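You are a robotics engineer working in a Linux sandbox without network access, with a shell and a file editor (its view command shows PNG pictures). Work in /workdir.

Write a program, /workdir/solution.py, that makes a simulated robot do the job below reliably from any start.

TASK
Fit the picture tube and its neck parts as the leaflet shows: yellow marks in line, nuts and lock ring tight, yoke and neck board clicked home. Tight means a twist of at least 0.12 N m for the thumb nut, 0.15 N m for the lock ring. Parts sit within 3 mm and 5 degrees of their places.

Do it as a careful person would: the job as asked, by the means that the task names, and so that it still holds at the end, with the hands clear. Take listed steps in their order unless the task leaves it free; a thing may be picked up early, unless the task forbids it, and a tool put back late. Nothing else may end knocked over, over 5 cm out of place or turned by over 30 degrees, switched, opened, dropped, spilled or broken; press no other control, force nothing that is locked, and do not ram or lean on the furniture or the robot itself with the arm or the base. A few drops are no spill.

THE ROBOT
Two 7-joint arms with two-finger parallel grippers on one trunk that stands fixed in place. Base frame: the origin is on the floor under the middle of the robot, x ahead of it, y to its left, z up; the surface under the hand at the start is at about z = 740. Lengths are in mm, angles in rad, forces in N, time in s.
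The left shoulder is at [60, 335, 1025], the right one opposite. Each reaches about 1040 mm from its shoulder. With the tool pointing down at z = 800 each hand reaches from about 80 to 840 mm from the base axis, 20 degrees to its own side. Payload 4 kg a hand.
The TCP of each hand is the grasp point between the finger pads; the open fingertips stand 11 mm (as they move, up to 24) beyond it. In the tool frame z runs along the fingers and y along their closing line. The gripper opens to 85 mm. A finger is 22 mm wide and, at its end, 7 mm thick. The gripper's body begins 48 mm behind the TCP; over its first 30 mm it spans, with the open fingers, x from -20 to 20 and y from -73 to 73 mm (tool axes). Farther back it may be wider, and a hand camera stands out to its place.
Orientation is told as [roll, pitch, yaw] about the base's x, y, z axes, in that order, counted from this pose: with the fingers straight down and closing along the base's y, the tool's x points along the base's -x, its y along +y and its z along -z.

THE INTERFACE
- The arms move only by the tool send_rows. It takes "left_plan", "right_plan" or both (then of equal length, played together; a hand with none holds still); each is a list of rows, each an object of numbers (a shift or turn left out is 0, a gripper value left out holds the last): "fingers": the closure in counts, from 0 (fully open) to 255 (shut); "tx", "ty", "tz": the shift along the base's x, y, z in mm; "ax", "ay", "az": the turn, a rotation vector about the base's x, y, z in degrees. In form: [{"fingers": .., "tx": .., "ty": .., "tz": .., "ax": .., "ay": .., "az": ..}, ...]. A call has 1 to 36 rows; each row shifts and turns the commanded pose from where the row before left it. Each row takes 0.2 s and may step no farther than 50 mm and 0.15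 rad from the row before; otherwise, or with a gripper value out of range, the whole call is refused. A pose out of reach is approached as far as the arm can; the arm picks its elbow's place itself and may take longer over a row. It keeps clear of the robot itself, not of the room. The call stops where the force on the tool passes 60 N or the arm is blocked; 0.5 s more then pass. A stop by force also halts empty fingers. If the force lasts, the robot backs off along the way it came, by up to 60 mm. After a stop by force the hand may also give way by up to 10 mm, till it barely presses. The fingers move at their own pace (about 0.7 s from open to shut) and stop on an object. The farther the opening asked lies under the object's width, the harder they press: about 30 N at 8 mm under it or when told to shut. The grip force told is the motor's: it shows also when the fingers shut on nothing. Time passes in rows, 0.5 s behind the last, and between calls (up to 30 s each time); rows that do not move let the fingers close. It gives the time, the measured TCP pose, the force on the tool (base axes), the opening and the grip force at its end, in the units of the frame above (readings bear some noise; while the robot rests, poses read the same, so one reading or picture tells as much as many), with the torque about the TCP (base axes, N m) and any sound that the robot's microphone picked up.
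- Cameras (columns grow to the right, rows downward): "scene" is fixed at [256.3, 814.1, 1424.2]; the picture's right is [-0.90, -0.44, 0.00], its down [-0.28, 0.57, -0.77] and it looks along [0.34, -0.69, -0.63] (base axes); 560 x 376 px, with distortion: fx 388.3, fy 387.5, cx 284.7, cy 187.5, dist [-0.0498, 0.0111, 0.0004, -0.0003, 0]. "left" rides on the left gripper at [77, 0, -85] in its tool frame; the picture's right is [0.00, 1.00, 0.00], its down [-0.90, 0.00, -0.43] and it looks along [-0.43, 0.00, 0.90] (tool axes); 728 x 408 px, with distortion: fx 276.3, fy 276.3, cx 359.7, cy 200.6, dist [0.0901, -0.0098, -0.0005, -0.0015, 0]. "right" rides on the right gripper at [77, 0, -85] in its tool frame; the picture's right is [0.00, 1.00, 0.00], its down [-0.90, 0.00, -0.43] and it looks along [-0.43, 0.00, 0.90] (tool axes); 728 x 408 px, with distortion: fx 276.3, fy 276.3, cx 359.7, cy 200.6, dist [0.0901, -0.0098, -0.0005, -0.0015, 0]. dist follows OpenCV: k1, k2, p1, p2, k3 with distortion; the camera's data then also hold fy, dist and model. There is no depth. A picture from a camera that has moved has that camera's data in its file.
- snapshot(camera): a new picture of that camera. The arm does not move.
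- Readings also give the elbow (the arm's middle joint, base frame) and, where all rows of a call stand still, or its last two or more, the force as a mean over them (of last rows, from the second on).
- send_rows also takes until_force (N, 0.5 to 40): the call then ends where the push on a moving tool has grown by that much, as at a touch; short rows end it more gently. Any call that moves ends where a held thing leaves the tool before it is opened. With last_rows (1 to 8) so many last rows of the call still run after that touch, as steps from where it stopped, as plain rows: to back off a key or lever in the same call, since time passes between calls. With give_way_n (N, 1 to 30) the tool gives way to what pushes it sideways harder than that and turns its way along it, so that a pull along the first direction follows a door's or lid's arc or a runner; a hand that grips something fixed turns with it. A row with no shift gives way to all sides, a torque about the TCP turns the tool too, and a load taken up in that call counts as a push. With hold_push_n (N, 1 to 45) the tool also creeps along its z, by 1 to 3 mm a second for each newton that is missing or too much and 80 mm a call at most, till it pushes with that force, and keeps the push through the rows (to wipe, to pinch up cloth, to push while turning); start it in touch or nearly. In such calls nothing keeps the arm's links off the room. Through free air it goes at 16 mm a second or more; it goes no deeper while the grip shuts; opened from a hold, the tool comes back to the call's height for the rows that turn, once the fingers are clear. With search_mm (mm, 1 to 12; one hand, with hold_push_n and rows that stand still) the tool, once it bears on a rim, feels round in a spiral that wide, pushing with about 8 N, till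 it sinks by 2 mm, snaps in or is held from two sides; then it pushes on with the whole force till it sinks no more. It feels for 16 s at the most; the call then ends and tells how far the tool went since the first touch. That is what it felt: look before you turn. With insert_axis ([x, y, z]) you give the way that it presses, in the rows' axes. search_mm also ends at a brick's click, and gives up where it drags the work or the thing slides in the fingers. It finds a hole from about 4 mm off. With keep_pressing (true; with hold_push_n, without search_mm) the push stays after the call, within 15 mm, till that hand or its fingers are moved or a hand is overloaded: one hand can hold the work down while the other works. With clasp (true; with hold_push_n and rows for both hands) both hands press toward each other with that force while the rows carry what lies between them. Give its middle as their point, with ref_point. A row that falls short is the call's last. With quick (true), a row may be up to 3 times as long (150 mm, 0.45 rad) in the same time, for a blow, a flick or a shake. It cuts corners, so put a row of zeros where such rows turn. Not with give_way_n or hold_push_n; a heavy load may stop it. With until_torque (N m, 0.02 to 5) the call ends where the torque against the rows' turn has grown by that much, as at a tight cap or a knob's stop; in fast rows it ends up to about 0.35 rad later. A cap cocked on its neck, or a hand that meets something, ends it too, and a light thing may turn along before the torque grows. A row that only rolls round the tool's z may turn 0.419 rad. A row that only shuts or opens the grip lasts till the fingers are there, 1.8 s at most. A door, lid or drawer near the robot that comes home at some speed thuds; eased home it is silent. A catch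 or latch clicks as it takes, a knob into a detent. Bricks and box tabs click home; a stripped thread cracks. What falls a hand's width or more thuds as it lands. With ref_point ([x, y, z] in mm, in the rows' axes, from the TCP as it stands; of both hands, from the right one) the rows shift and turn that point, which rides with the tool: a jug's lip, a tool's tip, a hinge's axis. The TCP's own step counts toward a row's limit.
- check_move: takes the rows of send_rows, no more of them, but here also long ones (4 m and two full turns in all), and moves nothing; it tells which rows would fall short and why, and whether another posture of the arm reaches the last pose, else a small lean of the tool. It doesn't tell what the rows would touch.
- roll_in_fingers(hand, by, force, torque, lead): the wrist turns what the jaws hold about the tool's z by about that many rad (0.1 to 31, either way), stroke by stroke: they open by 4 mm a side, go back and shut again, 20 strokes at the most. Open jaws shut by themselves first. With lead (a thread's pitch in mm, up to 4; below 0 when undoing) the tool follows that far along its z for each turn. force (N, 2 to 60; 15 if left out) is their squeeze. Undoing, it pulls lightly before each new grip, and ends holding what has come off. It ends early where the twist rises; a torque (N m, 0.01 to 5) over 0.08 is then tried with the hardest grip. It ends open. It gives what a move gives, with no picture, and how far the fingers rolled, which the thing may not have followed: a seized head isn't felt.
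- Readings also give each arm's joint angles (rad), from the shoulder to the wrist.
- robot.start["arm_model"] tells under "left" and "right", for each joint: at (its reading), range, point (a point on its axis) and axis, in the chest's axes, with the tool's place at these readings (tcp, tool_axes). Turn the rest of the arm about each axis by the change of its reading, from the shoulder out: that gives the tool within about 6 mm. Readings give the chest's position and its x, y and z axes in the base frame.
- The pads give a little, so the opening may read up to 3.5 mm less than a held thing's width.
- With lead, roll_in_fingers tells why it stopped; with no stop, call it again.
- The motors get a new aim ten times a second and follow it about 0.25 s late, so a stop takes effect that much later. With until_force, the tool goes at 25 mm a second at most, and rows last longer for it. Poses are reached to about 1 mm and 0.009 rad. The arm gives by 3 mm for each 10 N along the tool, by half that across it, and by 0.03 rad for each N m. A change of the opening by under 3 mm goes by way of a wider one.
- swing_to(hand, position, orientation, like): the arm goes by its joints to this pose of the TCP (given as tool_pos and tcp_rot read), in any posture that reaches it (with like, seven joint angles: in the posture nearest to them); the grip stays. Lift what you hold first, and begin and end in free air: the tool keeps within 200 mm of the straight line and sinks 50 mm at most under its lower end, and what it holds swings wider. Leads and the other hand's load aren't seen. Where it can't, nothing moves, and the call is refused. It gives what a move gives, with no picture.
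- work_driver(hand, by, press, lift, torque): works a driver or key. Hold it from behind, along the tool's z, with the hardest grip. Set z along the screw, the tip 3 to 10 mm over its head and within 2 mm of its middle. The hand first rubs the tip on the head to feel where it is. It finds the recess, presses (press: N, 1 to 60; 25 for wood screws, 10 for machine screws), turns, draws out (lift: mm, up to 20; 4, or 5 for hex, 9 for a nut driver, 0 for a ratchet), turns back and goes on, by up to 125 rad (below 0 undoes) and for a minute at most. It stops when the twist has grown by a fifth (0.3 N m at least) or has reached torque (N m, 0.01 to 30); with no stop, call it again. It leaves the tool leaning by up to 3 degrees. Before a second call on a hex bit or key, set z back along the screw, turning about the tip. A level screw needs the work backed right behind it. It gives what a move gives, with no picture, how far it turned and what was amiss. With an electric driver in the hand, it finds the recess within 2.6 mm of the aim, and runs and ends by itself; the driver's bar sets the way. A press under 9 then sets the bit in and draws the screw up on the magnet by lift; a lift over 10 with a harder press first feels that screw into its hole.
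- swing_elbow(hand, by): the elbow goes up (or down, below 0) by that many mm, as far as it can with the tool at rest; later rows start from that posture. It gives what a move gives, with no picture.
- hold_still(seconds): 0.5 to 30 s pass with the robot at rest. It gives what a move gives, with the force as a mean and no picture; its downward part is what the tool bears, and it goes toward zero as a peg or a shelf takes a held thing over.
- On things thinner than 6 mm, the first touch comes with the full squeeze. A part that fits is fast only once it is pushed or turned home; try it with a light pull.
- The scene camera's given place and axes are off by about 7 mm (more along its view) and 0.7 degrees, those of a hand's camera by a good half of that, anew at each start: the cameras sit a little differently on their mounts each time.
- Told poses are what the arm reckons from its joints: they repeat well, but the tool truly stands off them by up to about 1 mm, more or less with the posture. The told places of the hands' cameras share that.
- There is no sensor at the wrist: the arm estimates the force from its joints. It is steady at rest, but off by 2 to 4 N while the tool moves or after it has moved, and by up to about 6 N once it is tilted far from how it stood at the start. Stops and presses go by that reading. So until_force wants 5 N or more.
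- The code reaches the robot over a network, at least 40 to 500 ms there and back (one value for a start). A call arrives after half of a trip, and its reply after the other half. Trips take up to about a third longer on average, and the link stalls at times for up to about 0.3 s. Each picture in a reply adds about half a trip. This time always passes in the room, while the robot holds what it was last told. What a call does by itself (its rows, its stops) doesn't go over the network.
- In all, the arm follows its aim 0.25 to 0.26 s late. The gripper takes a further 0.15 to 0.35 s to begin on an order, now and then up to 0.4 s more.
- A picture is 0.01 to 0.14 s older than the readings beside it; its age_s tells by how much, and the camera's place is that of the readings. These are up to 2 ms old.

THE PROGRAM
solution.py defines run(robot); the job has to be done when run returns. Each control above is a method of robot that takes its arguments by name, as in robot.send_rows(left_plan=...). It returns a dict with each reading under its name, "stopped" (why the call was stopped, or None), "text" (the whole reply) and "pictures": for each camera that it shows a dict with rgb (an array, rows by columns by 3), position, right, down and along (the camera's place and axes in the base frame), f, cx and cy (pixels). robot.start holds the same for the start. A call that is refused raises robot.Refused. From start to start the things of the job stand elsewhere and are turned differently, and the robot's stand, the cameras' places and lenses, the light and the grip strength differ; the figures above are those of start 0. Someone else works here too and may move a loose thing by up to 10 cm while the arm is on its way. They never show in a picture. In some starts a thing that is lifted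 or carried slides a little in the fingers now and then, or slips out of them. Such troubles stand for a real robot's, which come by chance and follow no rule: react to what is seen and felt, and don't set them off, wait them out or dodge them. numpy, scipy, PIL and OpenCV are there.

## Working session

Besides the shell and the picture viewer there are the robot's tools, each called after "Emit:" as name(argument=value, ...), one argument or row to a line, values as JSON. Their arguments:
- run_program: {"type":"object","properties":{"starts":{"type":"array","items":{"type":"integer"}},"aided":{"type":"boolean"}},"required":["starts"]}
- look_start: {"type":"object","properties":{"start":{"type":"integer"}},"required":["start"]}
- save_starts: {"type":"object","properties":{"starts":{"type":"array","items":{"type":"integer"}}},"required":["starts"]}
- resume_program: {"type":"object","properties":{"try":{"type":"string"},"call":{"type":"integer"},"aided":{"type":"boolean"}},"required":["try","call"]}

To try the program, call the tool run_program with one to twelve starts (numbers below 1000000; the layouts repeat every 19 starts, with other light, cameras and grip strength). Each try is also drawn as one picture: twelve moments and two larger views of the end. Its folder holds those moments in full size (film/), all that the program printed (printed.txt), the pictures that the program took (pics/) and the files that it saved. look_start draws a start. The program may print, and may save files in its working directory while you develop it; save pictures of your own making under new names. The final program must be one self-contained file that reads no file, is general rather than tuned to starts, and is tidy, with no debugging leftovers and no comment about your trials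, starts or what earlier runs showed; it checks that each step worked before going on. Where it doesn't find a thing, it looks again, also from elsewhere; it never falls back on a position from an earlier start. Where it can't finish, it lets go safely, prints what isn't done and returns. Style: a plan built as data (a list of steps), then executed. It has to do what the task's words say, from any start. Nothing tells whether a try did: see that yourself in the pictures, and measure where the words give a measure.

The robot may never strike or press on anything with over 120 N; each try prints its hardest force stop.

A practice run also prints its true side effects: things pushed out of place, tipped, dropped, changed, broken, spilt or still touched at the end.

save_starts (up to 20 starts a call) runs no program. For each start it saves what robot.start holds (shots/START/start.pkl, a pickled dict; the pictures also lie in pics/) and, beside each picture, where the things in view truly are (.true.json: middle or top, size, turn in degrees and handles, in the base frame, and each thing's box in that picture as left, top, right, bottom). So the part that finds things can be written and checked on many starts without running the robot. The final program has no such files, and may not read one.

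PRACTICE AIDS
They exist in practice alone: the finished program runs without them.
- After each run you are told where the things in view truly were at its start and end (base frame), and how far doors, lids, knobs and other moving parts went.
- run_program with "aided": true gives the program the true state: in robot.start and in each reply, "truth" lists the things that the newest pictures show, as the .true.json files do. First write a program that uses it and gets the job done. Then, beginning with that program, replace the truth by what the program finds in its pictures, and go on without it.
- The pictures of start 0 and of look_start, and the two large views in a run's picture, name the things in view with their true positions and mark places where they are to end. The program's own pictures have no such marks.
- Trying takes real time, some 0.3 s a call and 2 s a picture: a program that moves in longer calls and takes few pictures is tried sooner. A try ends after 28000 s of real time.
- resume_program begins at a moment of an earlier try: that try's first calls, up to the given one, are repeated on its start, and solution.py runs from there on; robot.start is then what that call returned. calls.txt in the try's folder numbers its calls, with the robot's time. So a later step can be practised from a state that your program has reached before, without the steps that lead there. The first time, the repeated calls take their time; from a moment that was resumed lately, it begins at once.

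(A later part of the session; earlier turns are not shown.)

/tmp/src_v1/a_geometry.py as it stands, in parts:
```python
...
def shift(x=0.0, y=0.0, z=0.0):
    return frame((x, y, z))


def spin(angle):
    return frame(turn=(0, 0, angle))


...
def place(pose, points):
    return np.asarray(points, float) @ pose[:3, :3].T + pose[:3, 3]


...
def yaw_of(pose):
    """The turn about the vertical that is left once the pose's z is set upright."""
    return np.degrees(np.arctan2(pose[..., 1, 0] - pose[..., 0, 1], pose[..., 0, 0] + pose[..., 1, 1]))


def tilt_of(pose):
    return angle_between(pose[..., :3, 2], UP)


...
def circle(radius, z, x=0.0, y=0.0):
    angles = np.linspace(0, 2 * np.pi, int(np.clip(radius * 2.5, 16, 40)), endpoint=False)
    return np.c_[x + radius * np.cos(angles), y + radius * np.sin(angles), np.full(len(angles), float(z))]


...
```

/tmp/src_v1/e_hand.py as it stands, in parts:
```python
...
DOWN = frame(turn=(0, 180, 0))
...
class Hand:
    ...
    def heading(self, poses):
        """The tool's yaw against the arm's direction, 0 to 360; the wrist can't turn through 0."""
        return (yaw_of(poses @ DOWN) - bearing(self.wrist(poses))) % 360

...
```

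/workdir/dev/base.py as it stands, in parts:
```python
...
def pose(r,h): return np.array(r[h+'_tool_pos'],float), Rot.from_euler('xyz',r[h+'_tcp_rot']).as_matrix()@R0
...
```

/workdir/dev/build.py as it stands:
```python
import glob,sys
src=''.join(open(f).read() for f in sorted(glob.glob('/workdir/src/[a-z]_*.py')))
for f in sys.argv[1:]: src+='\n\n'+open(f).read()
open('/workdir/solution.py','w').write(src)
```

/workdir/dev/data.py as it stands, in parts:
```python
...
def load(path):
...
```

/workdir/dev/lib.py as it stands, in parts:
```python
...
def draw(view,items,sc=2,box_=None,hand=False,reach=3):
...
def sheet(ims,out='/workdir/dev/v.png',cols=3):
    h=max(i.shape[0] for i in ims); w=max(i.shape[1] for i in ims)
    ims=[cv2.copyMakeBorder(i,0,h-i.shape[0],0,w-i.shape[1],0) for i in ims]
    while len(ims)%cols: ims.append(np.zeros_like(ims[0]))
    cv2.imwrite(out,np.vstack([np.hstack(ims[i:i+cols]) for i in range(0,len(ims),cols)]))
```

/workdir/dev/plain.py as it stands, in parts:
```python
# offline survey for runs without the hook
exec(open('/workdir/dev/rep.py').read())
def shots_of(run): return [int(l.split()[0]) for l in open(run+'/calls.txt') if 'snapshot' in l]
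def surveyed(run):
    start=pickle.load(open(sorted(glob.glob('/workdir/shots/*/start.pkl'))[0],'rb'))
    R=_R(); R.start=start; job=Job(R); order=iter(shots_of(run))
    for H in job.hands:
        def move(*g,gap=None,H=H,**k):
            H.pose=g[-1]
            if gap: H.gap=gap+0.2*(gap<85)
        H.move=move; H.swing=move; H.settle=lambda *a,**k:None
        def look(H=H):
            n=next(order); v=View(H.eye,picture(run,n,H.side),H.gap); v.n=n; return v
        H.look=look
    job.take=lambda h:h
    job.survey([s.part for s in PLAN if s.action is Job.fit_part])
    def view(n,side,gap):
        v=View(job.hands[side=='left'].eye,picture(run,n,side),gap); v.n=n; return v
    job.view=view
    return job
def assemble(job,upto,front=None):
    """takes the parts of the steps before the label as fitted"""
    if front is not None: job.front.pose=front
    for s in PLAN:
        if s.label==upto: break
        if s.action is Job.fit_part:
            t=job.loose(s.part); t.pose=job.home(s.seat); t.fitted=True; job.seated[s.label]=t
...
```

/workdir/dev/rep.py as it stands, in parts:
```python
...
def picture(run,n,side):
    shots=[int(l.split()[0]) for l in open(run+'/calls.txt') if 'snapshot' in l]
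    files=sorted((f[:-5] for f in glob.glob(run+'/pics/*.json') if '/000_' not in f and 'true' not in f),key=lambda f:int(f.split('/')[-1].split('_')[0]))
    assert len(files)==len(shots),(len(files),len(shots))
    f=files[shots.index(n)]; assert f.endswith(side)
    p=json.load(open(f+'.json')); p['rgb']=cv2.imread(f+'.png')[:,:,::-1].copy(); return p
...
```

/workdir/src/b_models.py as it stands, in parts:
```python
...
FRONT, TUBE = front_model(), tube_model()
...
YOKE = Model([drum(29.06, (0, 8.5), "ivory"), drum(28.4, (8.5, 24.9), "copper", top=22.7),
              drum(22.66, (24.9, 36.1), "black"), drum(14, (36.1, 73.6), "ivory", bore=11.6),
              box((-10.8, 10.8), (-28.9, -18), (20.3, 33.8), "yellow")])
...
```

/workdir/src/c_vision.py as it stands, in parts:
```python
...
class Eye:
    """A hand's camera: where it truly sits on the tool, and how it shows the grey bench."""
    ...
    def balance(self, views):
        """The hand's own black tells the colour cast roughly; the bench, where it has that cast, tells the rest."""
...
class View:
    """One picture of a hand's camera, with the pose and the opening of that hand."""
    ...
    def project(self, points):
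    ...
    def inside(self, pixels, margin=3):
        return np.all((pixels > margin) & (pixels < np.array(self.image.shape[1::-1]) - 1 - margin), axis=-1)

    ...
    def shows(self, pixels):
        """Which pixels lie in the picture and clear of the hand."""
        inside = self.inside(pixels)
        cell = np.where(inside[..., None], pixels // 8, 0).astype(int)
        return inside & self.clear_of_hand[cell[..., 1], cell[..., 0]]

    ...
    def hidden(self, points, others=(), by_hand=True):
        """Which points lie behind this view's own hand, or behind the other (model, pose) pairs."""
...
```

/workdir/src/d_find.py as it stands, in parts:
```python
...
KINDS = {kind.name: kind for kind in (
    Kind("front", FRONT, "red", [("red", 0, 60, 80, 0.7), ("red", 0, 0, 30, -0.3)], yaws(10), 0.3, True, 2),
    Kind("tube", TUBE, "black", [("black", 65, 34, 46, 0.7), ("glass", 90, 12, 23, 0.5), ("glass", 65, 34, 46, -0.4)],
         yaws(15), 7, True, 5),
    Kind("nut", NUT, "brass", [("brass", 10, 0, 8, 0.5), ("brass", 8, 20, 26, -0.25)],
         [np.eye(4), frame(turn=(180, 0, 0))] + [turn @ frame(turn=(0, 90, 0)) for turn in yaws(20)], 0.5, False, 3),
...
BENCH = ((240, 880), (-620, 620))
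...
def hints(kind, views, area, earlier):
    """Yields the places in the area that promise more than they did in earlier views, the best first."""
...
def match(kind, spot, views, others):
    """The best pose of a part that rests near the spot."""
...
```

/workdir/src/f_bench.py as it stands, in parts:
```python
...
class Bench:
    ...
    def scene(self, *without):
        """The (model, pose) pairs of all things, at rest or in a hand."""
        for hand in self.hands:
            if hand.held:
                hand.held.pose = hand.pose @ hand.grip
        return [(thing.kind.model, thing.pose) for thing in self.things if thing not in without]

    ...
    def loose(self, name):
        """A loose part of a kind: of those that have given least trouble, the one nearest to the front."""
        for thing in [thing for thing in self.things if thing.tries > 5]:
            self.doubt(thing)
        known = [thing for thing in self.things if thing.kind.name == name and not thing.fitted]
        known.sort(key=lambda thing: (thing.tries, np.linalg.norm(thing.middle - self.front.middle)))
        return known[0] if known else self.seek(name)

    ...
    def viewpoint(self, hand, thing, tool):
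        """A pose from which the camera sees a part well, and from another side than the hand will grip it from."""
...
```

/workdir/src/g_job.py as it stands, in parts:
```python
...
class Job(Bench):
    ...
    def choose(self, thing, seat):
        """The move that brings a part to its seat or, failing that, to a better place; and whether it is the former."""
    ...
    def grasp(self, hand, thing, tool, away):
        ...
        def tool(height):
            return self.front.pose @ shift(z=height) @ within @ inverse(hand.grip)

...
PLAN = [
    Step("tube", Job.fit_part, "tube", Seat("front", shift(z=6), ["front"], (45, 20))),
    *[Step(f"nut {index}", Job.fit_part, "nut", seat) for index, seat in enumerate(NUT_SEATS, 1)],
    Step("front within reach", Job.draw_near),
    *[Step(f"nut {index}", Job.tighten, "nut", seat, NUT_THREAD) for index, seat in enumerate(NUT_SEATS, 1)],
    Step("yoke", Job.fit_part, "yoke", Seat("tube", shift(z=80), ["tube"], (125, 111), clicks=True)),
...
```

```bash
cd /workdir; python3 dev/build.py; python3 -c "exec(open('solution.py').read())"; md5sum solution.py; cp solution.py /tmp/clean_v2.py; diff /tmp/clean_v1.py solution.py
```

```text
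42f772666b81951c0819b7918a33af28  solution.py
221a222
>     "lit white": [(None, (-1, 0.2), (1.22, 9))],
554c555
<     return Sighting(pose, np.sum(on_edge) / max(len(on_edge), 1), len(on_edge))
---
>     return Sighting(pose, np.sum(on_edge) / max(len(on_edge), 20), len(on_edge))
666c667
<             pixels = view.project(places + height * UP)
---
>             pixels, tone = view.project(places + height * UP), "lit white" if colour == "white" else colour
671c672
<                            for layer in (shown, shown * view.like(colour, pixels)))
---
>                            for layer in (shown, shown * view.like(tone, pixels)))
812c813,816
<     """Whether a part in this pose would stay out of the others, and show clear of them and of their yellow marks."""
---
>     """Whether a part in this pose would stay out of the others, and show clear of them and of their yellow marks.
> 
>     A white ring has to show its face as well: edge on, any white line looks like it.
>     """
814a819,820
>         if "white" in model.colours and angle_between(pose[:3, 2], unit(origin - pose[:3, 3])) > 66:
>             return 1
1267a1274,1275
>         for thing in [thing for thing in self.things if thing.tries > 5]:
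>             self.doubt(thing)
1515a1524
>         self.doubt(thing)
1822c1831
<     def perform(self, step, attempts=10):
---
>     def perform(self, step, attempts=15):
```

Emit:
run_program(
  starts=[100,103,104,105,106,107],
)

```text
start 100: the program ran to its end; ended at 1314 s after 518 calls; force stops 0; side effects: none; picture: runs/033_start100/film.png
truly, at the start (base frame, mm): television front middle [568.0, -23.0, 760.0], turned 83.0 degrees; picture tube middle [586.0, 323.0, 844.0], turned -18.0 degrees; purple magnet ring middle [445.0, -252.0, 758.0], turned 79.0 degrees; purple magnet ring middle [502.0, -351.0, 758.0], turned -101.0 degrees; white magnet ring middle [384.0, -251.0, 758.0], turned 91.0 degrees; white magnet ring middle [443.0, -351.0, 758.0], turned -89.0 degrees; green magnet ring middle [384.0, -350.0, 758.0], turned -77.0 degrees; green magnet ring middle [503.0, -253.0, 758.0], turned 103.0 degrees; thumb nut middle [420.0, 42.0, 749.0], turned -27.0 degrees; thumb nut middle [433.0, 99.0, 749.0], turned 166.0 degrees; thumb nut middle [410.0, -17.0, 749.0], turned 99.0 degrees; thumb nut middle [440.0, 373.0, 749.0], turned -95.0 degrees; deflection yoke middle [590.0, -223.0, 785.0], turned -31.0 degrees; lock ring middle [708.0, -77.0, 746.0], turned -106.0 degrees; neck board middle [546.0, -441.0, 754.0], turned -47.0 degrees; tube board middle [520.0, 230.0, 747.0], turned -90.0 degrees
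truly, at the end (base frame, mm): television front middle [566.0, -23.0, 760.0], turned 84.0 degrees; picture tube middle [564.0, -49.0, 839.0], turned 84.0 degrees; purple magnet ring middle [564.0, -44.0, 864.0], turned 103.0 degrees; purple magnet ring middle [560.0, -47.0, 868.0], turned 164.0 degrees; white magnet ring middle [561.0, -51.0, 872.0], turned -136.0 degrees; green magnet ring middle [569.0, -50.0, 880.0], turned -16.0 degrees; thumb nut middle [618.0, -134.0, 777.0], turned -69.0 degrees; thumb nut middle [635.0, 25.0, 777.0], turned 120.0 degrees; thumb nut middle [508.0, 38.0, 777.0], turned 78.0 degrees; thumb nut middle [491.0, -121.0, 777.0], turned -175.0 degrees; deflection yoke middle [564.0, -49.0, 863.0], turned 85.0 degrees; lock ring middle [564.0, -49.0, 892.0], turned -114.0 degrees; pilot bulb middle [600.0, 460.0, 765.0], turned -90.0 degrees; cartridge fuse middle [600.0, 550.0, 764.0], turned -90.0 degrees; control knob middle [647.0, 505.0, 756.0], turned -125.0 degrees; control knob middle [645.0, 460.0, 756.0], turned -40.0 degrees
white ring 1: the white ring didn't go home
Done.

start 103: the program ran to its end; ended at 1160 s after 520 calls; force stops 0; side effects: none; picture: runs/033_start103/film.png
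truly, at the start (base frame, mm): television front middle [577.0, 35.0, 760.0], turned -175.0 degrees; picture tube middle [616.0, 237.0, 843.0], turned 17.0 degrees; purple magnet ring middle [441.0, -156.0, 758.0], turned 80.0 degrees; purple magnet ring middle [499.0, -254.0, 758.0], turned -100.0 degrees; white magnet ring middle [380.0, -156.0, 758.0], turned 92.0 degrees; white magnet ring middle [440.0, -254.0, 758.0], turned -88.0 degrees; green magnet ring middle [381.0, -254.0, 758.0], turned -76.0 degrees; green magnet ring middle [499.0, -156.0, 758.0], turned 104.0 degrees; thumb nut middle [398.0, 99.0, 749.0], turned -84.0 degrees; thumb nut middle [348.0, 362.0, 749.0], turned -28.0 degrees; thumb nut middle [355.0, -34.0, 749.0], turned -138.0 degrees; thumb nut middle [394.0, 414.0, 757.0], turned 124.0 degrees; deflection yoke middle [642.0, -293.0, 785.0], turned 90.0 degrees; lock ring middle [715.0, -124.0, 746.0], turned 75.0 degrees; neck board middle [445.0, -355.0, 754.0], turned -62.0 degrees; ring board middle [510.0, -205.0, 749.0], turned -90.0 degrees
truly, at the end (base frame, mm): television front middle [576.0, 36.0, 760.0], turned -175.0 degrees; picture tube middle [601.0, 38.0, 839.0], turned -175.0 degrees; purple magnet ring middle [596.0, 37.0, 864.0], turned -156.0 degrees; purple magnet ring middle [601.0, 34.0, 868.0], turned -93.0 degrees; white magnet ring middle [604.0, 36.0, 872.0], turned -35.0 degrees; white magnet ring middle [605.0, 41.0, 876.0], turned 25.0 degrees; green magnet ring middle [597.0, 42.0, 884.0], turned 145.0 degrees; green magnet ring middle [601.0, 43.0, 880.0], turned 85.0 degrees; thumb nut middle [527.0, -32.0, 777.0], turned -123.0 degrees; thumb nut middle [516.0, 96.0, 777.0], turned -94.0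 degrees; thumb nut middle [675.0, 109.0, 777.0], turned -129.0 degrees; thumb nut middle [686.0, -18.0, 777.0], turned 102.0 degrees; deflection yoke middle [601.0, 38.0, 863.0], turned -176.0 degrees; lock ring middle [601.0, 38.0, 892.0], turned 84.0 degrees; neck board middle [601.0, 38.0, 936.0], turned -175.0 degrees; pilot bulb middle [600.0, 560.0, 765.0], turned -90.0 degrees
neck board: the neck board slipped from the fingers
Done.

start 104: the program ran to its end; ended at 5364 s after 1070 calls; force stops 0; side effects: none; picture: runs/033_start104/film.png
truly, at the start (base frame, mm): television front middle [608.0, 16.0, 760.0], turned -90.0 degrees; picture tube middle [641.0, 326.0, 846.0], turned 103.0 degrees; purple magnet ring middle [491.0, -206.0, 758.0], turned 80.0 degrees; purple magnet ring middle [549.0, -304.0, 758.0], turned -100.0 degrees; white magnet ring middle [430.0, -206.0, 758.0], turned 92.0 degrees; white magnet ring middle [490.0, -304.0, 758.0], turned -88.0 degrees; green magnet ring middle [431.0, -304.0, 758.0], turned -76.0 degrees; green magnet ring middle [549.0, -206.0, 758.0], turned 104.0 degrees; thumb nut middle [508.0, 387.0, 749.0], turned 66.0 degrees; thumb nut middle [470.0, 143.0, 749.0], turned -79.0 degrees; thumb nut middle [513.0, 300.0, 757.0], turned -24.0 degrees; thumb nut middle [484.0, 98.0, 749.0], turned -116.0 degrees; deflection yoke middle [759.0, -87.0, 777.0], turned 0.0 degrees; lock ring middle [637.0, -387.0, 746.0], turned 42.0 degrees; neck board middle [441.0, -54.0, 754.0], turned -115.0 degrees; tube board middle [570.0, 280.0, 747.0], turned -90.0 degrees
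truly, at the end (base frame, mm): television front middle [608.0, 17.0, 760.0], turned -90.0 degrees; picture tube middle [608.0, 42.0, 839.0], turned -90.0 degrees; purple magnet ring middle [491.0, -206.0, 758.0], turned 80.0 degrees; purple magnet ring middle [549.0, -304.0, 758.0], turned -100.0 degrees; white magnet ring middle [430.0, -206.0, 758.0], turned 92.0 degrees; white magnet ring middle [490.0, -304.0, 758.0], turned -88.0 degrees; green magnet ring middle [431.0, -304.0, 758.0], turned -76.0 degrees; green magnet ring middle [549.0, -206.0, 758.0], turned 104.0 degrees; thumb nut middle [544.0, -39.0, 777.0], turned -91.0 degrees; thumb nut middle [672.0, -38.0, 777.0], turned -166.0 degrees; lock ring middle [637.0, -387.0, 746.0], turned 42.0 degrees; neck board middle [441.0, -54.0, 754.0], turned -115.0 degrees; pilot bulb middle [650.0, 510.0, 765.0], turned -90.0 degrees; cartridge fuse middle [650.0, 600.0, 764.0], turned -90.0 degrees; control knob middle [695.0, 510.0, 756.0], turned -40.0 degrees; red loom middle [670.0, -536.0, 743.0]
yoke: the yoke isn't where it was
yoke: the yoke isn't where it was
yoke: the yoke isn't where it was
yoke: the yoke isn't where it was
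yoke: no yoke was found
yoke: no yoke was found
yoke: no yoke was found
yoke: no yoke was found
yoke: no yoke was found
yoke: no yoke was found
yoke: no yoke was found
yoke: no yoke was found
yoke: no yoke was found
yoke: no yoke was found
yoke: no yoke was found
Not done: yoke (fit_part), purple ring 1 (fit_part), purple ring 2 (fit_part), white ring 1 (fit_part), white ring 2 (fit_part), green ring 1 (fit_part), green ring 2 (fit_part), lock ring (fit_part), lock ring (tighten), neck board (fit_part)

start 105: the program ran to its end; ended at 1290 s after 505 calls; force stops 0; side effects: none; picture: runs/033_start105/film.png
truly, at the start (base frame, mm): television front middle [522.0, 7.0, 760.0], turned -25.0 degrees; picture tube middle [587.0, 375.0, 843.0], turned -52.0 degrees; purple magnet ring middle [391.0, -206.0, 758.0], turned 80.0 degrees; purple magnet ring middle [449.0, -304.0, 758.0], turned -100.0 degrees; white magnet ring middle [330.0, -206.0, 758.0], turned 92.0 degrees; white magnet ring middle [390.0, -304.0, 758.0], turned -88.0 degrees; green magnet ring middle [331.0, -304.0, 758.0], turned -76.0 degrees; green magnet ring middle [449.0, -206.0, 758.0], turned 104.0 degrees; thumb nut middle [284.0, 160.0, 749.0], turned -142.0 degrees; thumb nut middle [290.0, 444.0, 749.0], turned 105.0 degrees; thumb nut middle [320.0, 283.0, 749.0], turned 19.0 degrees; thumb nut middle [320.0, 4.0, 749.0], turned 116.0 degrees; deflection yoke middle [541.0, -198.0, 785.0], turned 5.0 degrees; lock ring middle [324.0, -99.0, 746.0], turned -33.0 degrees; neck board middle [594.0, -285.0, 762.0], turned -93.0 degrees; ring board middle [460.0, -255.0, 749.0], turned -90.0 degrees
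truly, at the end (base frame, mm): television front middle [523.0, 8.0, 760.0], turned -24.0 degrees; picture tube middle [501.0, 19.0, 839.0], turned -24.0 degrees; purple magnet ring middle [506.0, 19.0, 864.0], turned -4.0 degrees; purple magnet ring middle [504.0, 23.0, 868.0], turned 56.0 degrees; white magnet ring middle [500.0, 24.0, 872.0], turned 115.0 degrees; white magnet ring middle [497.0, 19.0, 876.0], turned 177.0 degrees; green magnet ring middle [503.0, 16.0, 884.0], turned -64.0 degrees; green magnet ring middle [499.0, 16.0, 880.0], turned -124.0 degrees; thumb nut middle [401.0, -7.0, 777.0], turned -176.0 degrees; thumb nut middle [453.0, 110.0, 777.0], turned 21.0 degrees; thumb nut middle [547.0, -72.0, 777.0], turned -97.0 degrees; thumb nut middle [599.0, 44.0, 777.0], turned 108.0 degrees; deflection yoke middle [501.0, 19.0, 863.0], turned -24.0 degrees; lock ring middle [501.0, 19.0, 892.0], turned -56.0 degrees; neck board middle [501.0, 19.0, 936.0], turned -24.0 degrees; pilot bulb middle [550.0, 510.0, 765.0], turned -90.0 degrees
Done.

start 106: the program ran to its end; ended at 1466 s after 579 calls; force stops 0; side effects: none; picture: runs/033_start106/film.png
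truly, at the start (base frame, mm): television front middle [617.0, -40.0, 760.0], turned 113.0 degrees; picture tube middle [680.0, 283.0, 846.0], turned 20.0 degrees; purple magnet ring middle [491.0, -256.0, 758.0], turned 80.0 degrees; purple magnet ring middle [549.0, -354.0, 758.0], turned -100.0 degrees; white magnet ring middle [430.0, -256.0, 758.0], turned 92.0 degrees; white magnet ring middle [490.0, -354.0, 758.0], turned -88.0 degrees; green magnet ring middle [431.0, -354.0, 758.0], turned -76.0 degrees; green magnet ring middle [549.0, -256.0, 758.0], turned 104.0 degrees; thumb nut middle [459.0, 252.0, 747.0], turned 95.0 degrees; thumb nut middle [543.0, 316.0, 757.0], turned 56.0 degrees; thumb nut middle [432.0, 368.0, 749.0], turned 92.0 degrees; thumb nut middle [424.0, 25.0, 749.0], turned -98.0 degrees; deflection yoke middle [537.0, -468.0, 777.0], turned 92.0 degrees; lock ring middle [400.0, -182.0, 746.0], turned 116.0 degrees; neck board middle [682.0, -418.0, 754.0], turned -129.0 degrees; ring board middle [560.0, -305.0, 749.0], turned -90.0 degrees
truly, at the end (base frame, mm): television front middle [615.0, -41.0, 760.0], turned 113.0 degrees; picture tube middle [625.0, -65.0, 839.0], turned 113.0 degrees; purple magnet ring middle [622.0, -61.0, 864.0], turned 133.0 degrees; purple magnet ring middle [620.0, -65.0, 868.0], turned -167.0 degrees; white magnet ring middle [623.0, -69.0, 872.0], turned -107.0 degrees; white magnet ring middle [628.0, -68.0, 876.0], turned -48.0 degrees; green magnet ring middle [627.0, -60.0, 884.0], turned 72.0 degrees; green magnet ring middle [630.0, -64.0, 880.0], turned 12.0 degrees; thumb nut middle [714.0, -113.0, 777.0], turned 158.0 degrees; thumb nut middle [652.0, 35.0, 777.0], turned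 4.0 degrees; thumb nut middle [596.0, -162.0, 777.0], turned 73.0 degrees; thumb nut middle [534.0, -15.0, 777.0], turned -117.0 degrees; deflection yoke middle [625.0, -65.0, 863.0], turned 113.0 degrees; lock ring middle [625.0, -65.0, 892.0], turned 115.0 degrees; neck board middle [625.0, -65.0, 936.0], turned 113.0 degrees; pilot bulb middle [650.0, 460.0, 765.0], turned -90.0 degrees
purple ring 2: the purple ring slipped from the fingers
purple ring 2: the fingers didn't close on the purple ring
Done.

start 107: the program ran to its end; ended at 1234 s after 481 calls; force stops 0; side effects: none; picture: runs/033_start107/film.png
truly, at the start (base frame, mm): television front middle [451.0, 131.0, 760.0], turned 4.0 degrees; picture tube middle [601.0, 390.0, 843.0], turned 157.0 degrees; purple magnet ring middle [391.0, -106.0, 758.0], turned 80.0 degrees; purple magnet ring middle [449.0, -204.0, 758.0], turned -100.0 degrees; white magnet ring middle [330.0, -106.0, 758.0], turned 92.0 degrees; white magnet ring middle [390.0, -204.0, 758.0], turned -88.0 degrees; green magnet ring middle [331.0, -204.0, 758.0], turned -76.0 degrees; green magnet ring middle [449.0, -106.0, 758.0], turned 104.0 degrees; thumb nut middle [343.0, 524.0, 749.0], turned -119.0 degrees; thumb nut middle [316.0, 441.0, 749.0], turned -2.0 degrees; thumb nut middle [378.0, 487.0, 749.0], turned -86.0 degrees; thumb nut middle [635.0, 122.0, 749.0], turned 102.0 degrees; deflection yoke middle [535.0, -269.0, 781.0], turned -35.0 degrees; lock ring middle [642.0, 5.0, 746.0], turned 51.0 degrees; neck board middle [327.0, -319.0, 754.0], turned -142.0 degrees; tube board middle [470.0, 380.0, 747.0], turned -90.0 degrees
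truly, at the end (base frame, mm): television front middle [449.0, 132.0, 760.0], turned 3.0 degrees; picture tube middle [425.0, 130.0, 839.0], turned 3.0 degrees; purple magnet ring middle [429.0, 132.0, 864.0], turned 23.0 degrees; purple magnet ring middle [425.0, 135.0, 868.0], turned 83.0 degrees; white magnet ring middle [421.0, 133.0, 872.0], turned 143.0 degrees; white magnet ring middle [421.0, 128.0, 876.0], turned -157.0 degrees; green magnet ring middle [429.0, 127.0, 884.0], turned -36.0 degrees; green magnet ring middle [424.0, 125.0, 880.0], turned -97.0 degrees; thumb nut middle [340.0, 190.0, 777.0], turned 143.0 degrees; thumb nut middle [347.0, 62.0, 777.0], turned -110.0 degrees; thumb nut middle [507.0, 71.0, 777.0], turned 179.0 degrees; thumb nut middle [500.0, 199.0, 777.0], turned 65.0 degrees; deflection yoke middle [425.0, 130.0, 863.0], turned 4.0 degrees; lock ring middle [425.0, 130.0, 892.0], turned 46.0 degrees; neck board middle [425.0, 130.0, 936.0], turned 3.0 degrees; pilot bulb middle [550.0, 610.0, 765.0], turned -90.0 degrees
nut 3: the front isn't where it was
Done.
```

```bash
cd /workdir; cat > /tmp/t8.py <<'EOF'
exec(open('/workdir/dev/rep.py').read())
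run='runs/033_start104'
shots=[int(l.split()[0]) for l in open(run+'/calls.txt') if 'snapshot' in l]
files=sorted((f[:-5] for f in glob.glob(run+'/pics/*.json') if '/000_' not in f and 'true' not in f),key=lambda f:int(f.split('/')[-1].split('_')[0]))
print(len(shots),len(files))
ims=[]
for i,(n,f) in enumerate(zip(shots,files)):
    if i>95: break
    p=json.load(open(f+'.json')); p['rgb']=cv2.imread(f+'.png')[:,:,::-1].copy(); v=View(Eye(),p,50)
    if i>40: print(n,f.split('_')[-1][0],v.tool[:3,3].round(),end=' | ')
    q=v.project(np.array([759,-87,770.]))
    if v.inside(q) and (i<12 or np.linalg.norm(v.tool[:2,3]-(759,-87))<140):
        im=cv2.resize(p['rgb'][:,:,::-1],None,fx=0.58,fy=0.58,interpolation=cv2.INTER_AREA); cv2.circle(im,tuple((q*.58).astype(int)),22,(0,255,255),1); cv2.putText(im,str(n),(5,20),0,0.7,(0,255,255),2); ims.append(im)
sheet(ims[:3]+ims[-9:])
EOF
python3 /tmp/t8.py
```

```text
365 365
130 l [671. 120. 819.] | 134 l [671. 120. 834.] | 137 r [672. -40. 829.] | 179 r [673. -38. 830.] | 181 r [545. 121. 826.] | 226 r [545. 120. 830.] | 230 l [547. -39. 827.] | 263 l [543. -39. 829.] | 265 l [671. 121. 826.] | 295 l [670. 121. 830.] | 297 l [618.  -4. 913.] | 299 l [ 578.   22. 1019.] | 301 l [ 578.   22. 1019.] | 303 l [617.  -5. 913.] | 305 l [ 577.   20. 1019.] | 307 l [ 577.   20. 1019.] | 309 l [ 549.  -22. 1019.] | 311 l [617.  -4. 913.] | 313 l [ 557.   44. 1089.] | 315 l [ 557.   43. 1090.] | 317 l [ 558.   44. 1089.] | 319 l [ 578.   21. 1019.] | 321 l [ 578.   21. 1019.] | 323 l [ 548.  -24. 1020.] | 325 l [ 616.   98. 1019.] | 328 r [ 641. -269. 1021.] | 330 r [ 420.  -91. 1020.] | 333 l [ 639.  270. 1020.] | 335 l [617.  -4. 912.] | 337 l [ 578.   20. 1019.] | 339 l [ 578.   20. 1019.] | 341 l [ 548.  -22. 1019.] | 343 l [ 618.  101.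 1019.] | 346 r [ 641. -269. 1021.] | 348 r [ 420.  -90. 1021.] | 351 l [ 640.  270. 1018.] | 354 r [ 641. -450. 1019.] | 356 r [ 421.   90. 1020.] | 358 r [ 421. -271. 1020.] | 361 l [ 419.  269. 1019.] | 364 r [ 422. -450. 1021.] | 367 l [ 639.  450. 1019.] | 369 l [ 419.  450. 1019.] | 371 l [ 549.  -23. 1020.] | 373 l [ 617.   98. 1019.] | 377 r [ 641. -270. 1020.] | 379 r [ 421.  -91. 1020.] | 382 l [ 640.  269. 1019.] | 385 r [ 642. -449. 1020.] | 387 r [ 421.   92. 1020.] | 389 r [ 421. -268. 1021.] | 392 l [ 419.  269. 1019.] | 395 r [ 420. -449. 1020.] | 398 l [ 640.  449. 1020.] | 400 l [ 419.  450. 1020.] | 
```

View /workdir/dev/v.png

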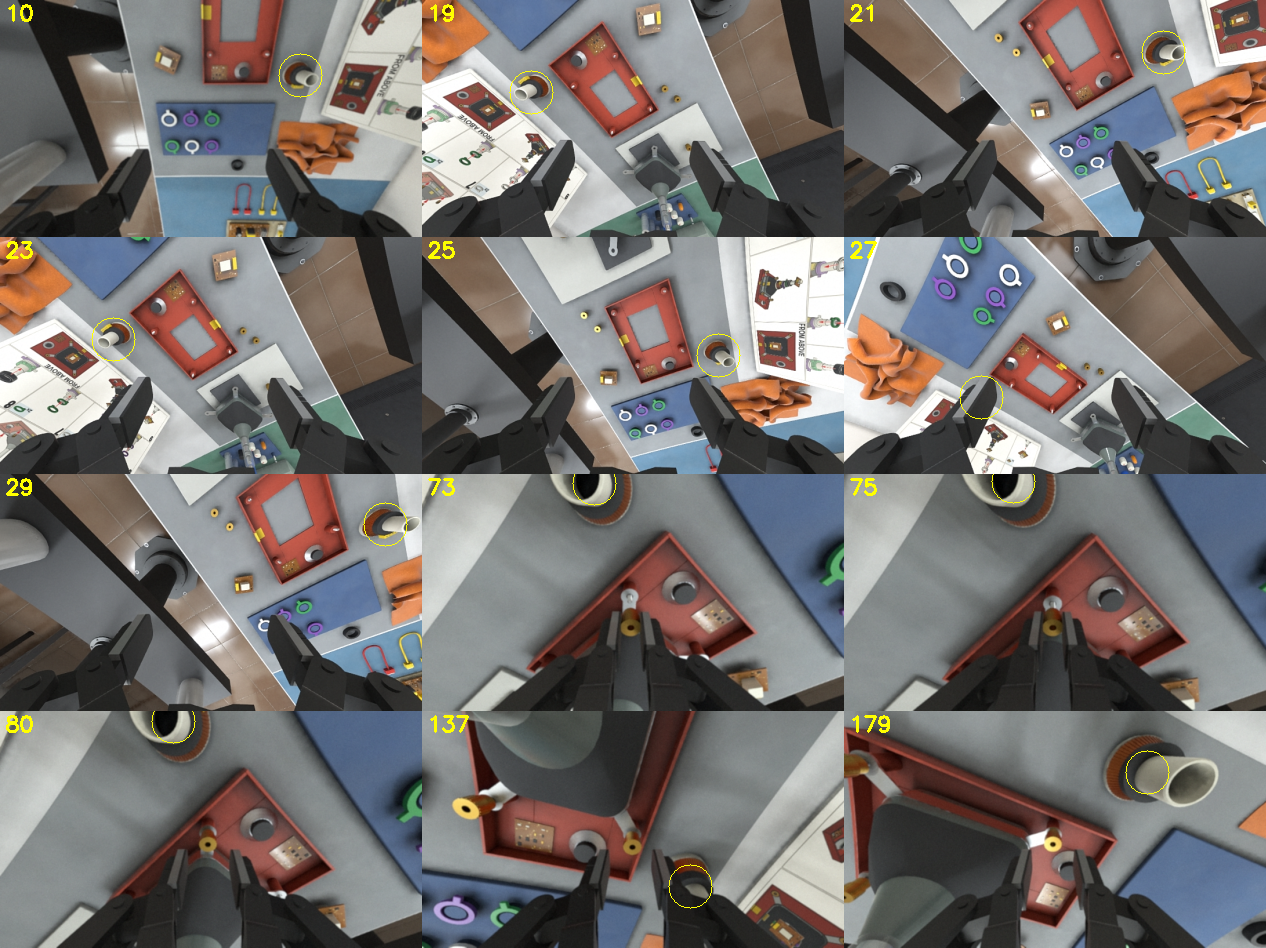

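```bash
cd /workdir; cat > /tmp/t9.py <<'EOF'
exec(open('/workdir/dev/plain.py').read())
run='runs/033_start104'; job=surveyed(run)
assemble(job,'yoke',shift(608,42,740)@spin(-90))
y=job.loose('yoke'); print(y.middle,yaw_of(y.pose)); seat=[s for s in PLAN if s.label=='yoke'][0].seat
ims=[]
for n in (297,303):
    v=job.view(n,'left',60); ims.append(draw(v,[(YOKE,y.pose)],0.85,[0,0,728,408]))
    p=place(y.pose,YOKE.targets); print(n,'shown',v.shows(v.project(p)).mean(),'hidden',v.hidden(p,job.scene(y)).mean())
sheet(ims,cols=2)
for a in job.hands:
    job.active=a; m,d=job.choose(y,seat); print(a.side,m and (m.hand.side,d,tilt_of(m.grasp@DOWN)))
    for h in job.hands: print('  ',h.side,job.viewpoint(h,y,y.pose@m.grasp)[:3,3],h.heading(job.viewpoint(h,y,y.pose@m.grasp)))
EOF
python3 /tmp/t9.py
```

```text
Traceback (most recent call last):
  File "/tmp/t9.py", line 2, in <module>
    run='runs/033_start104'; job=surveyed(run)
                                 ~~~~~~~~^^^^^
  File "<string>", line 16, in surveyed
  File "/workdir/src/f_bench.py", line 181, in survey
    self.seek("front", lowest=1080)
    ~~~~~~~~~^^^^^^^^^^^^^^^^^^^^^^
  File "/workdir/src/f_bench.py", line 223, in seek
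    views = [hand.look()] + views[:2]
             ~~~~~~~~~^^
  File "<string>", line 13, in look
  File "<string>", line 7, in picture
AssertionError
```

View /workdir/dev/v.png

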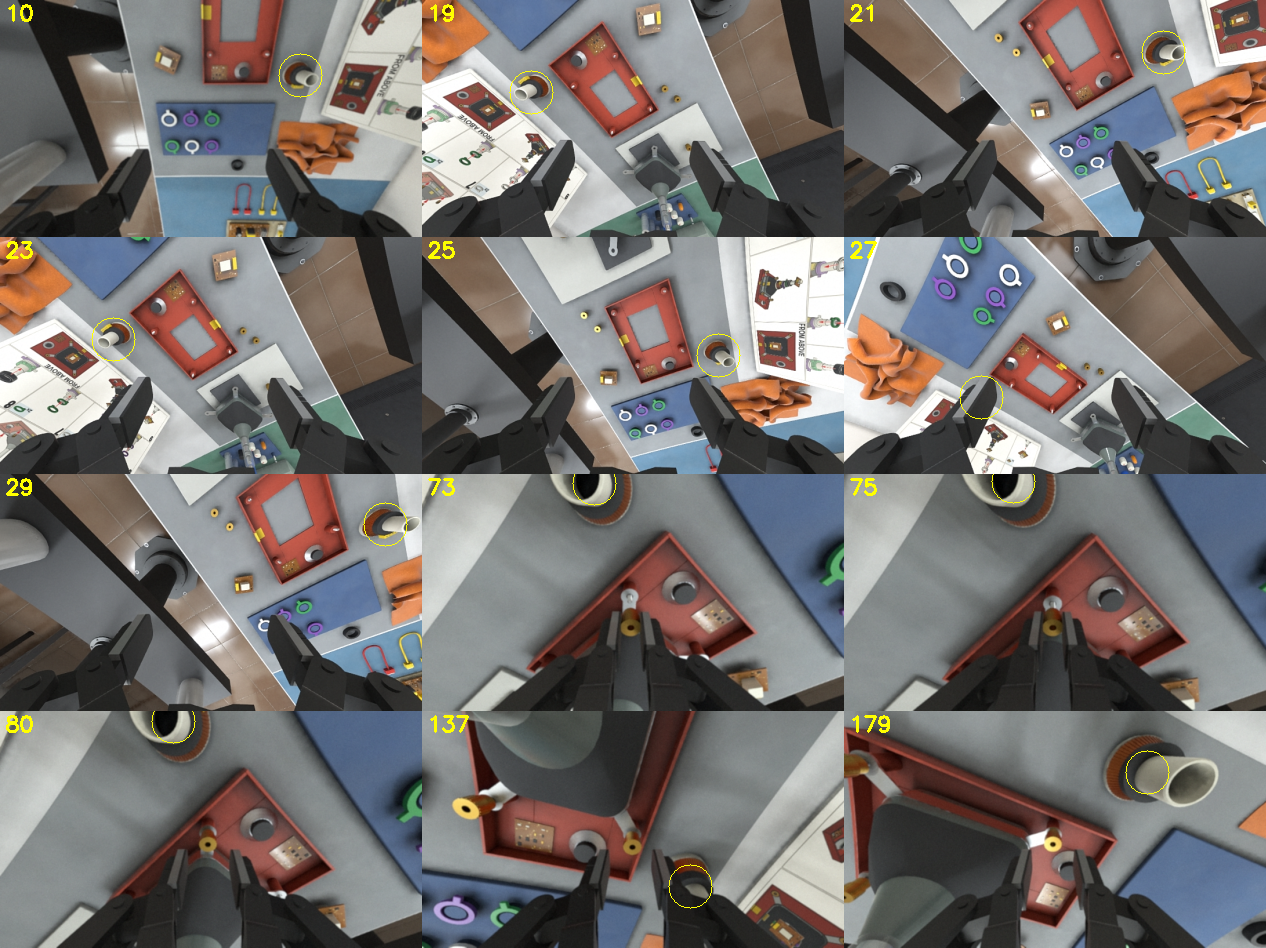

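```bash
cd /workdir; sed -i 's/    job.take=lambda h:h/    def take(h): job.active=h; return h\n    job.take=take; job.travel=lambda h,g,gap=None:h.move(g,gap=gap)/' dev/plain.py; head -36 runs/033_start104/calls.txt | awk '{printf "%s:%s ",$1,substr($4,1,4)}'; ls runs/033_start104/pics | grep png | head -20 | tr '\n' ' '; rm dev/v.png; python3 /tmp/t9.py
```

```text
1:send 2:send 3:swin 4:swin 5:send 6:snap 7:send 8:snap 9:send 10:snap 11:send 12:send 13:snap 14:send 15:snap 16:send 17:snap 18:send 19:snap 20:send 21:snap 22:send 23:snap 24:send 25:snap 26:send 27:snap 28:send 29:snap 30:send 31:snap 32:send 33:snap 34:send 35:snap 36:send 000_left.png 000_right.png 000_scene.png 007_right.png 010_right.png 012_right.png 016_left.png 018_left.png 021_left.png 024_left.png 027_left.png 030_left.png 033_left.png 036_left.png 039_left.png 042_left.png 044_left.png 047_left.png 051_right.png 054_right.png [761.22 -88.28 776.8 ] -0.476723384918553
297 shown 0.09880239520958084 hidden 0.0
303 shown 0.11377245508982035 hidden 0.0
right ('right', True, np.float64(23.999999999999975))
   right [ 675.59 -118.31  913.6 ] 79.99999999999999
   left [619.93  -2.95 913.6 ] 120.0
left ('left', True, np.float64(23.999999999999975))
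   right [ 675.59 -118.31  913.6 ] 79.99999999999999
   left [619.93  -2.95 913.6 ] 140.0
```

View /workdir/dev/v.png

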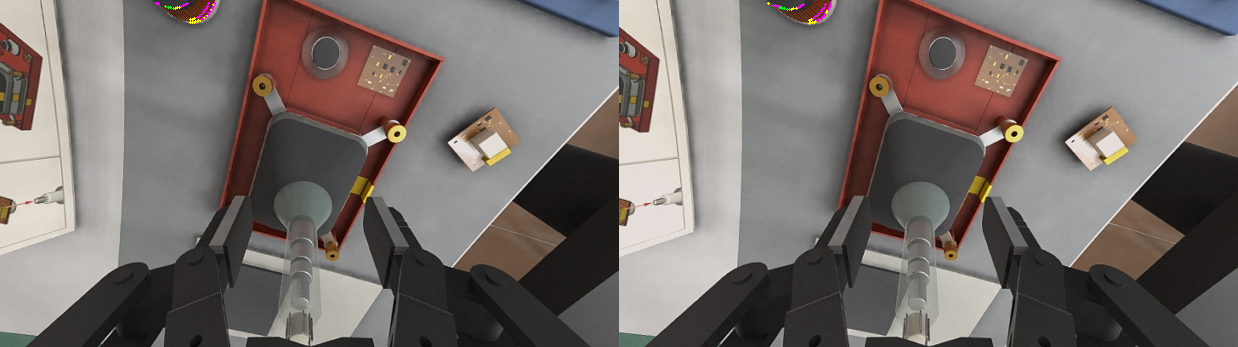

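```bash
cd /workdir; cat > /tmp/t10.py <<'EOF'
exec(open('/workdir/dev/rep.py').read())
run='runs/033_start104'
eyes={'right':Eye(),'left':Eye()}; V={}
for side,ns in (('right',(6,8,10)),('left',(13,15,17))):
    vs=[View(eyes[side],picture(run,n,side),85) for n in ns]; eyes[side].balance(vs); print(eyes[side].grey); V.update(zip(ns,vs))
ims=[]; kind=KINDS['front']
for n in (10,17):
    v=V[n]
    for h in itertools.islice(hints(kind,[v],BENCH,()),3):
        f=match(kind,h,[v],[]); print(n,h,f.pose[:3,3],yaw_of(f.pose),f[1:])
    ims.append(draw(v,[(FRONT,shift(608,41,740)@spin(-90))],0.85,[0,0,728,408]))
sheet(ims,'/workdir/dev/w.png',cols=2)
EOF
python3 /tmp/t10.py
```

```text
[125.77 130.85 131.64]
[155.7  160.47 163.74]
10 [620.  60. 744.] [615.28  19.4  747.75] 123.23138533623764 (np.float64(0.3116368224345951), np.float64(0.5672490475775777), np.float64(0.09876543209876543))
10 [727.5  57.5 744. ] [763.61  45.29 755.53] 128.00351152435425 (np.float64(0.2730441000226999), np.float64(0.5329820832443103), np.float64(0.02459016393442623))
10 [492.5  60.  744. ] [478.84  -7.13 752.13] 133.67831747914985 (np.float64(0.2943236356921354), np.float64(0.5708991124480616), np.float64(0.031088082901554404))
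17 [497.5 -57.5 744. ] [489.98 -82.82 754.63] -97.90336953374704 (np.float64(0.330457466226253), np.float64(0.6402613408133652), np.float64(0.03225806451612903))
17 [717.5 -55.  744. ] [731.06 -58.3  738.22] -26.07016540143519 (np.float64(0.3415359407271489), np.float64(0.6472656941199999), np.float64(0.05531914893617021))
17 [610.  35. 744.] [602.79  52.11 748.84] -76.8441130566983 (np.float64(0.36664708655867956), np.float64(0.6521509654363399), np.float64(0.12442396313364056))
```

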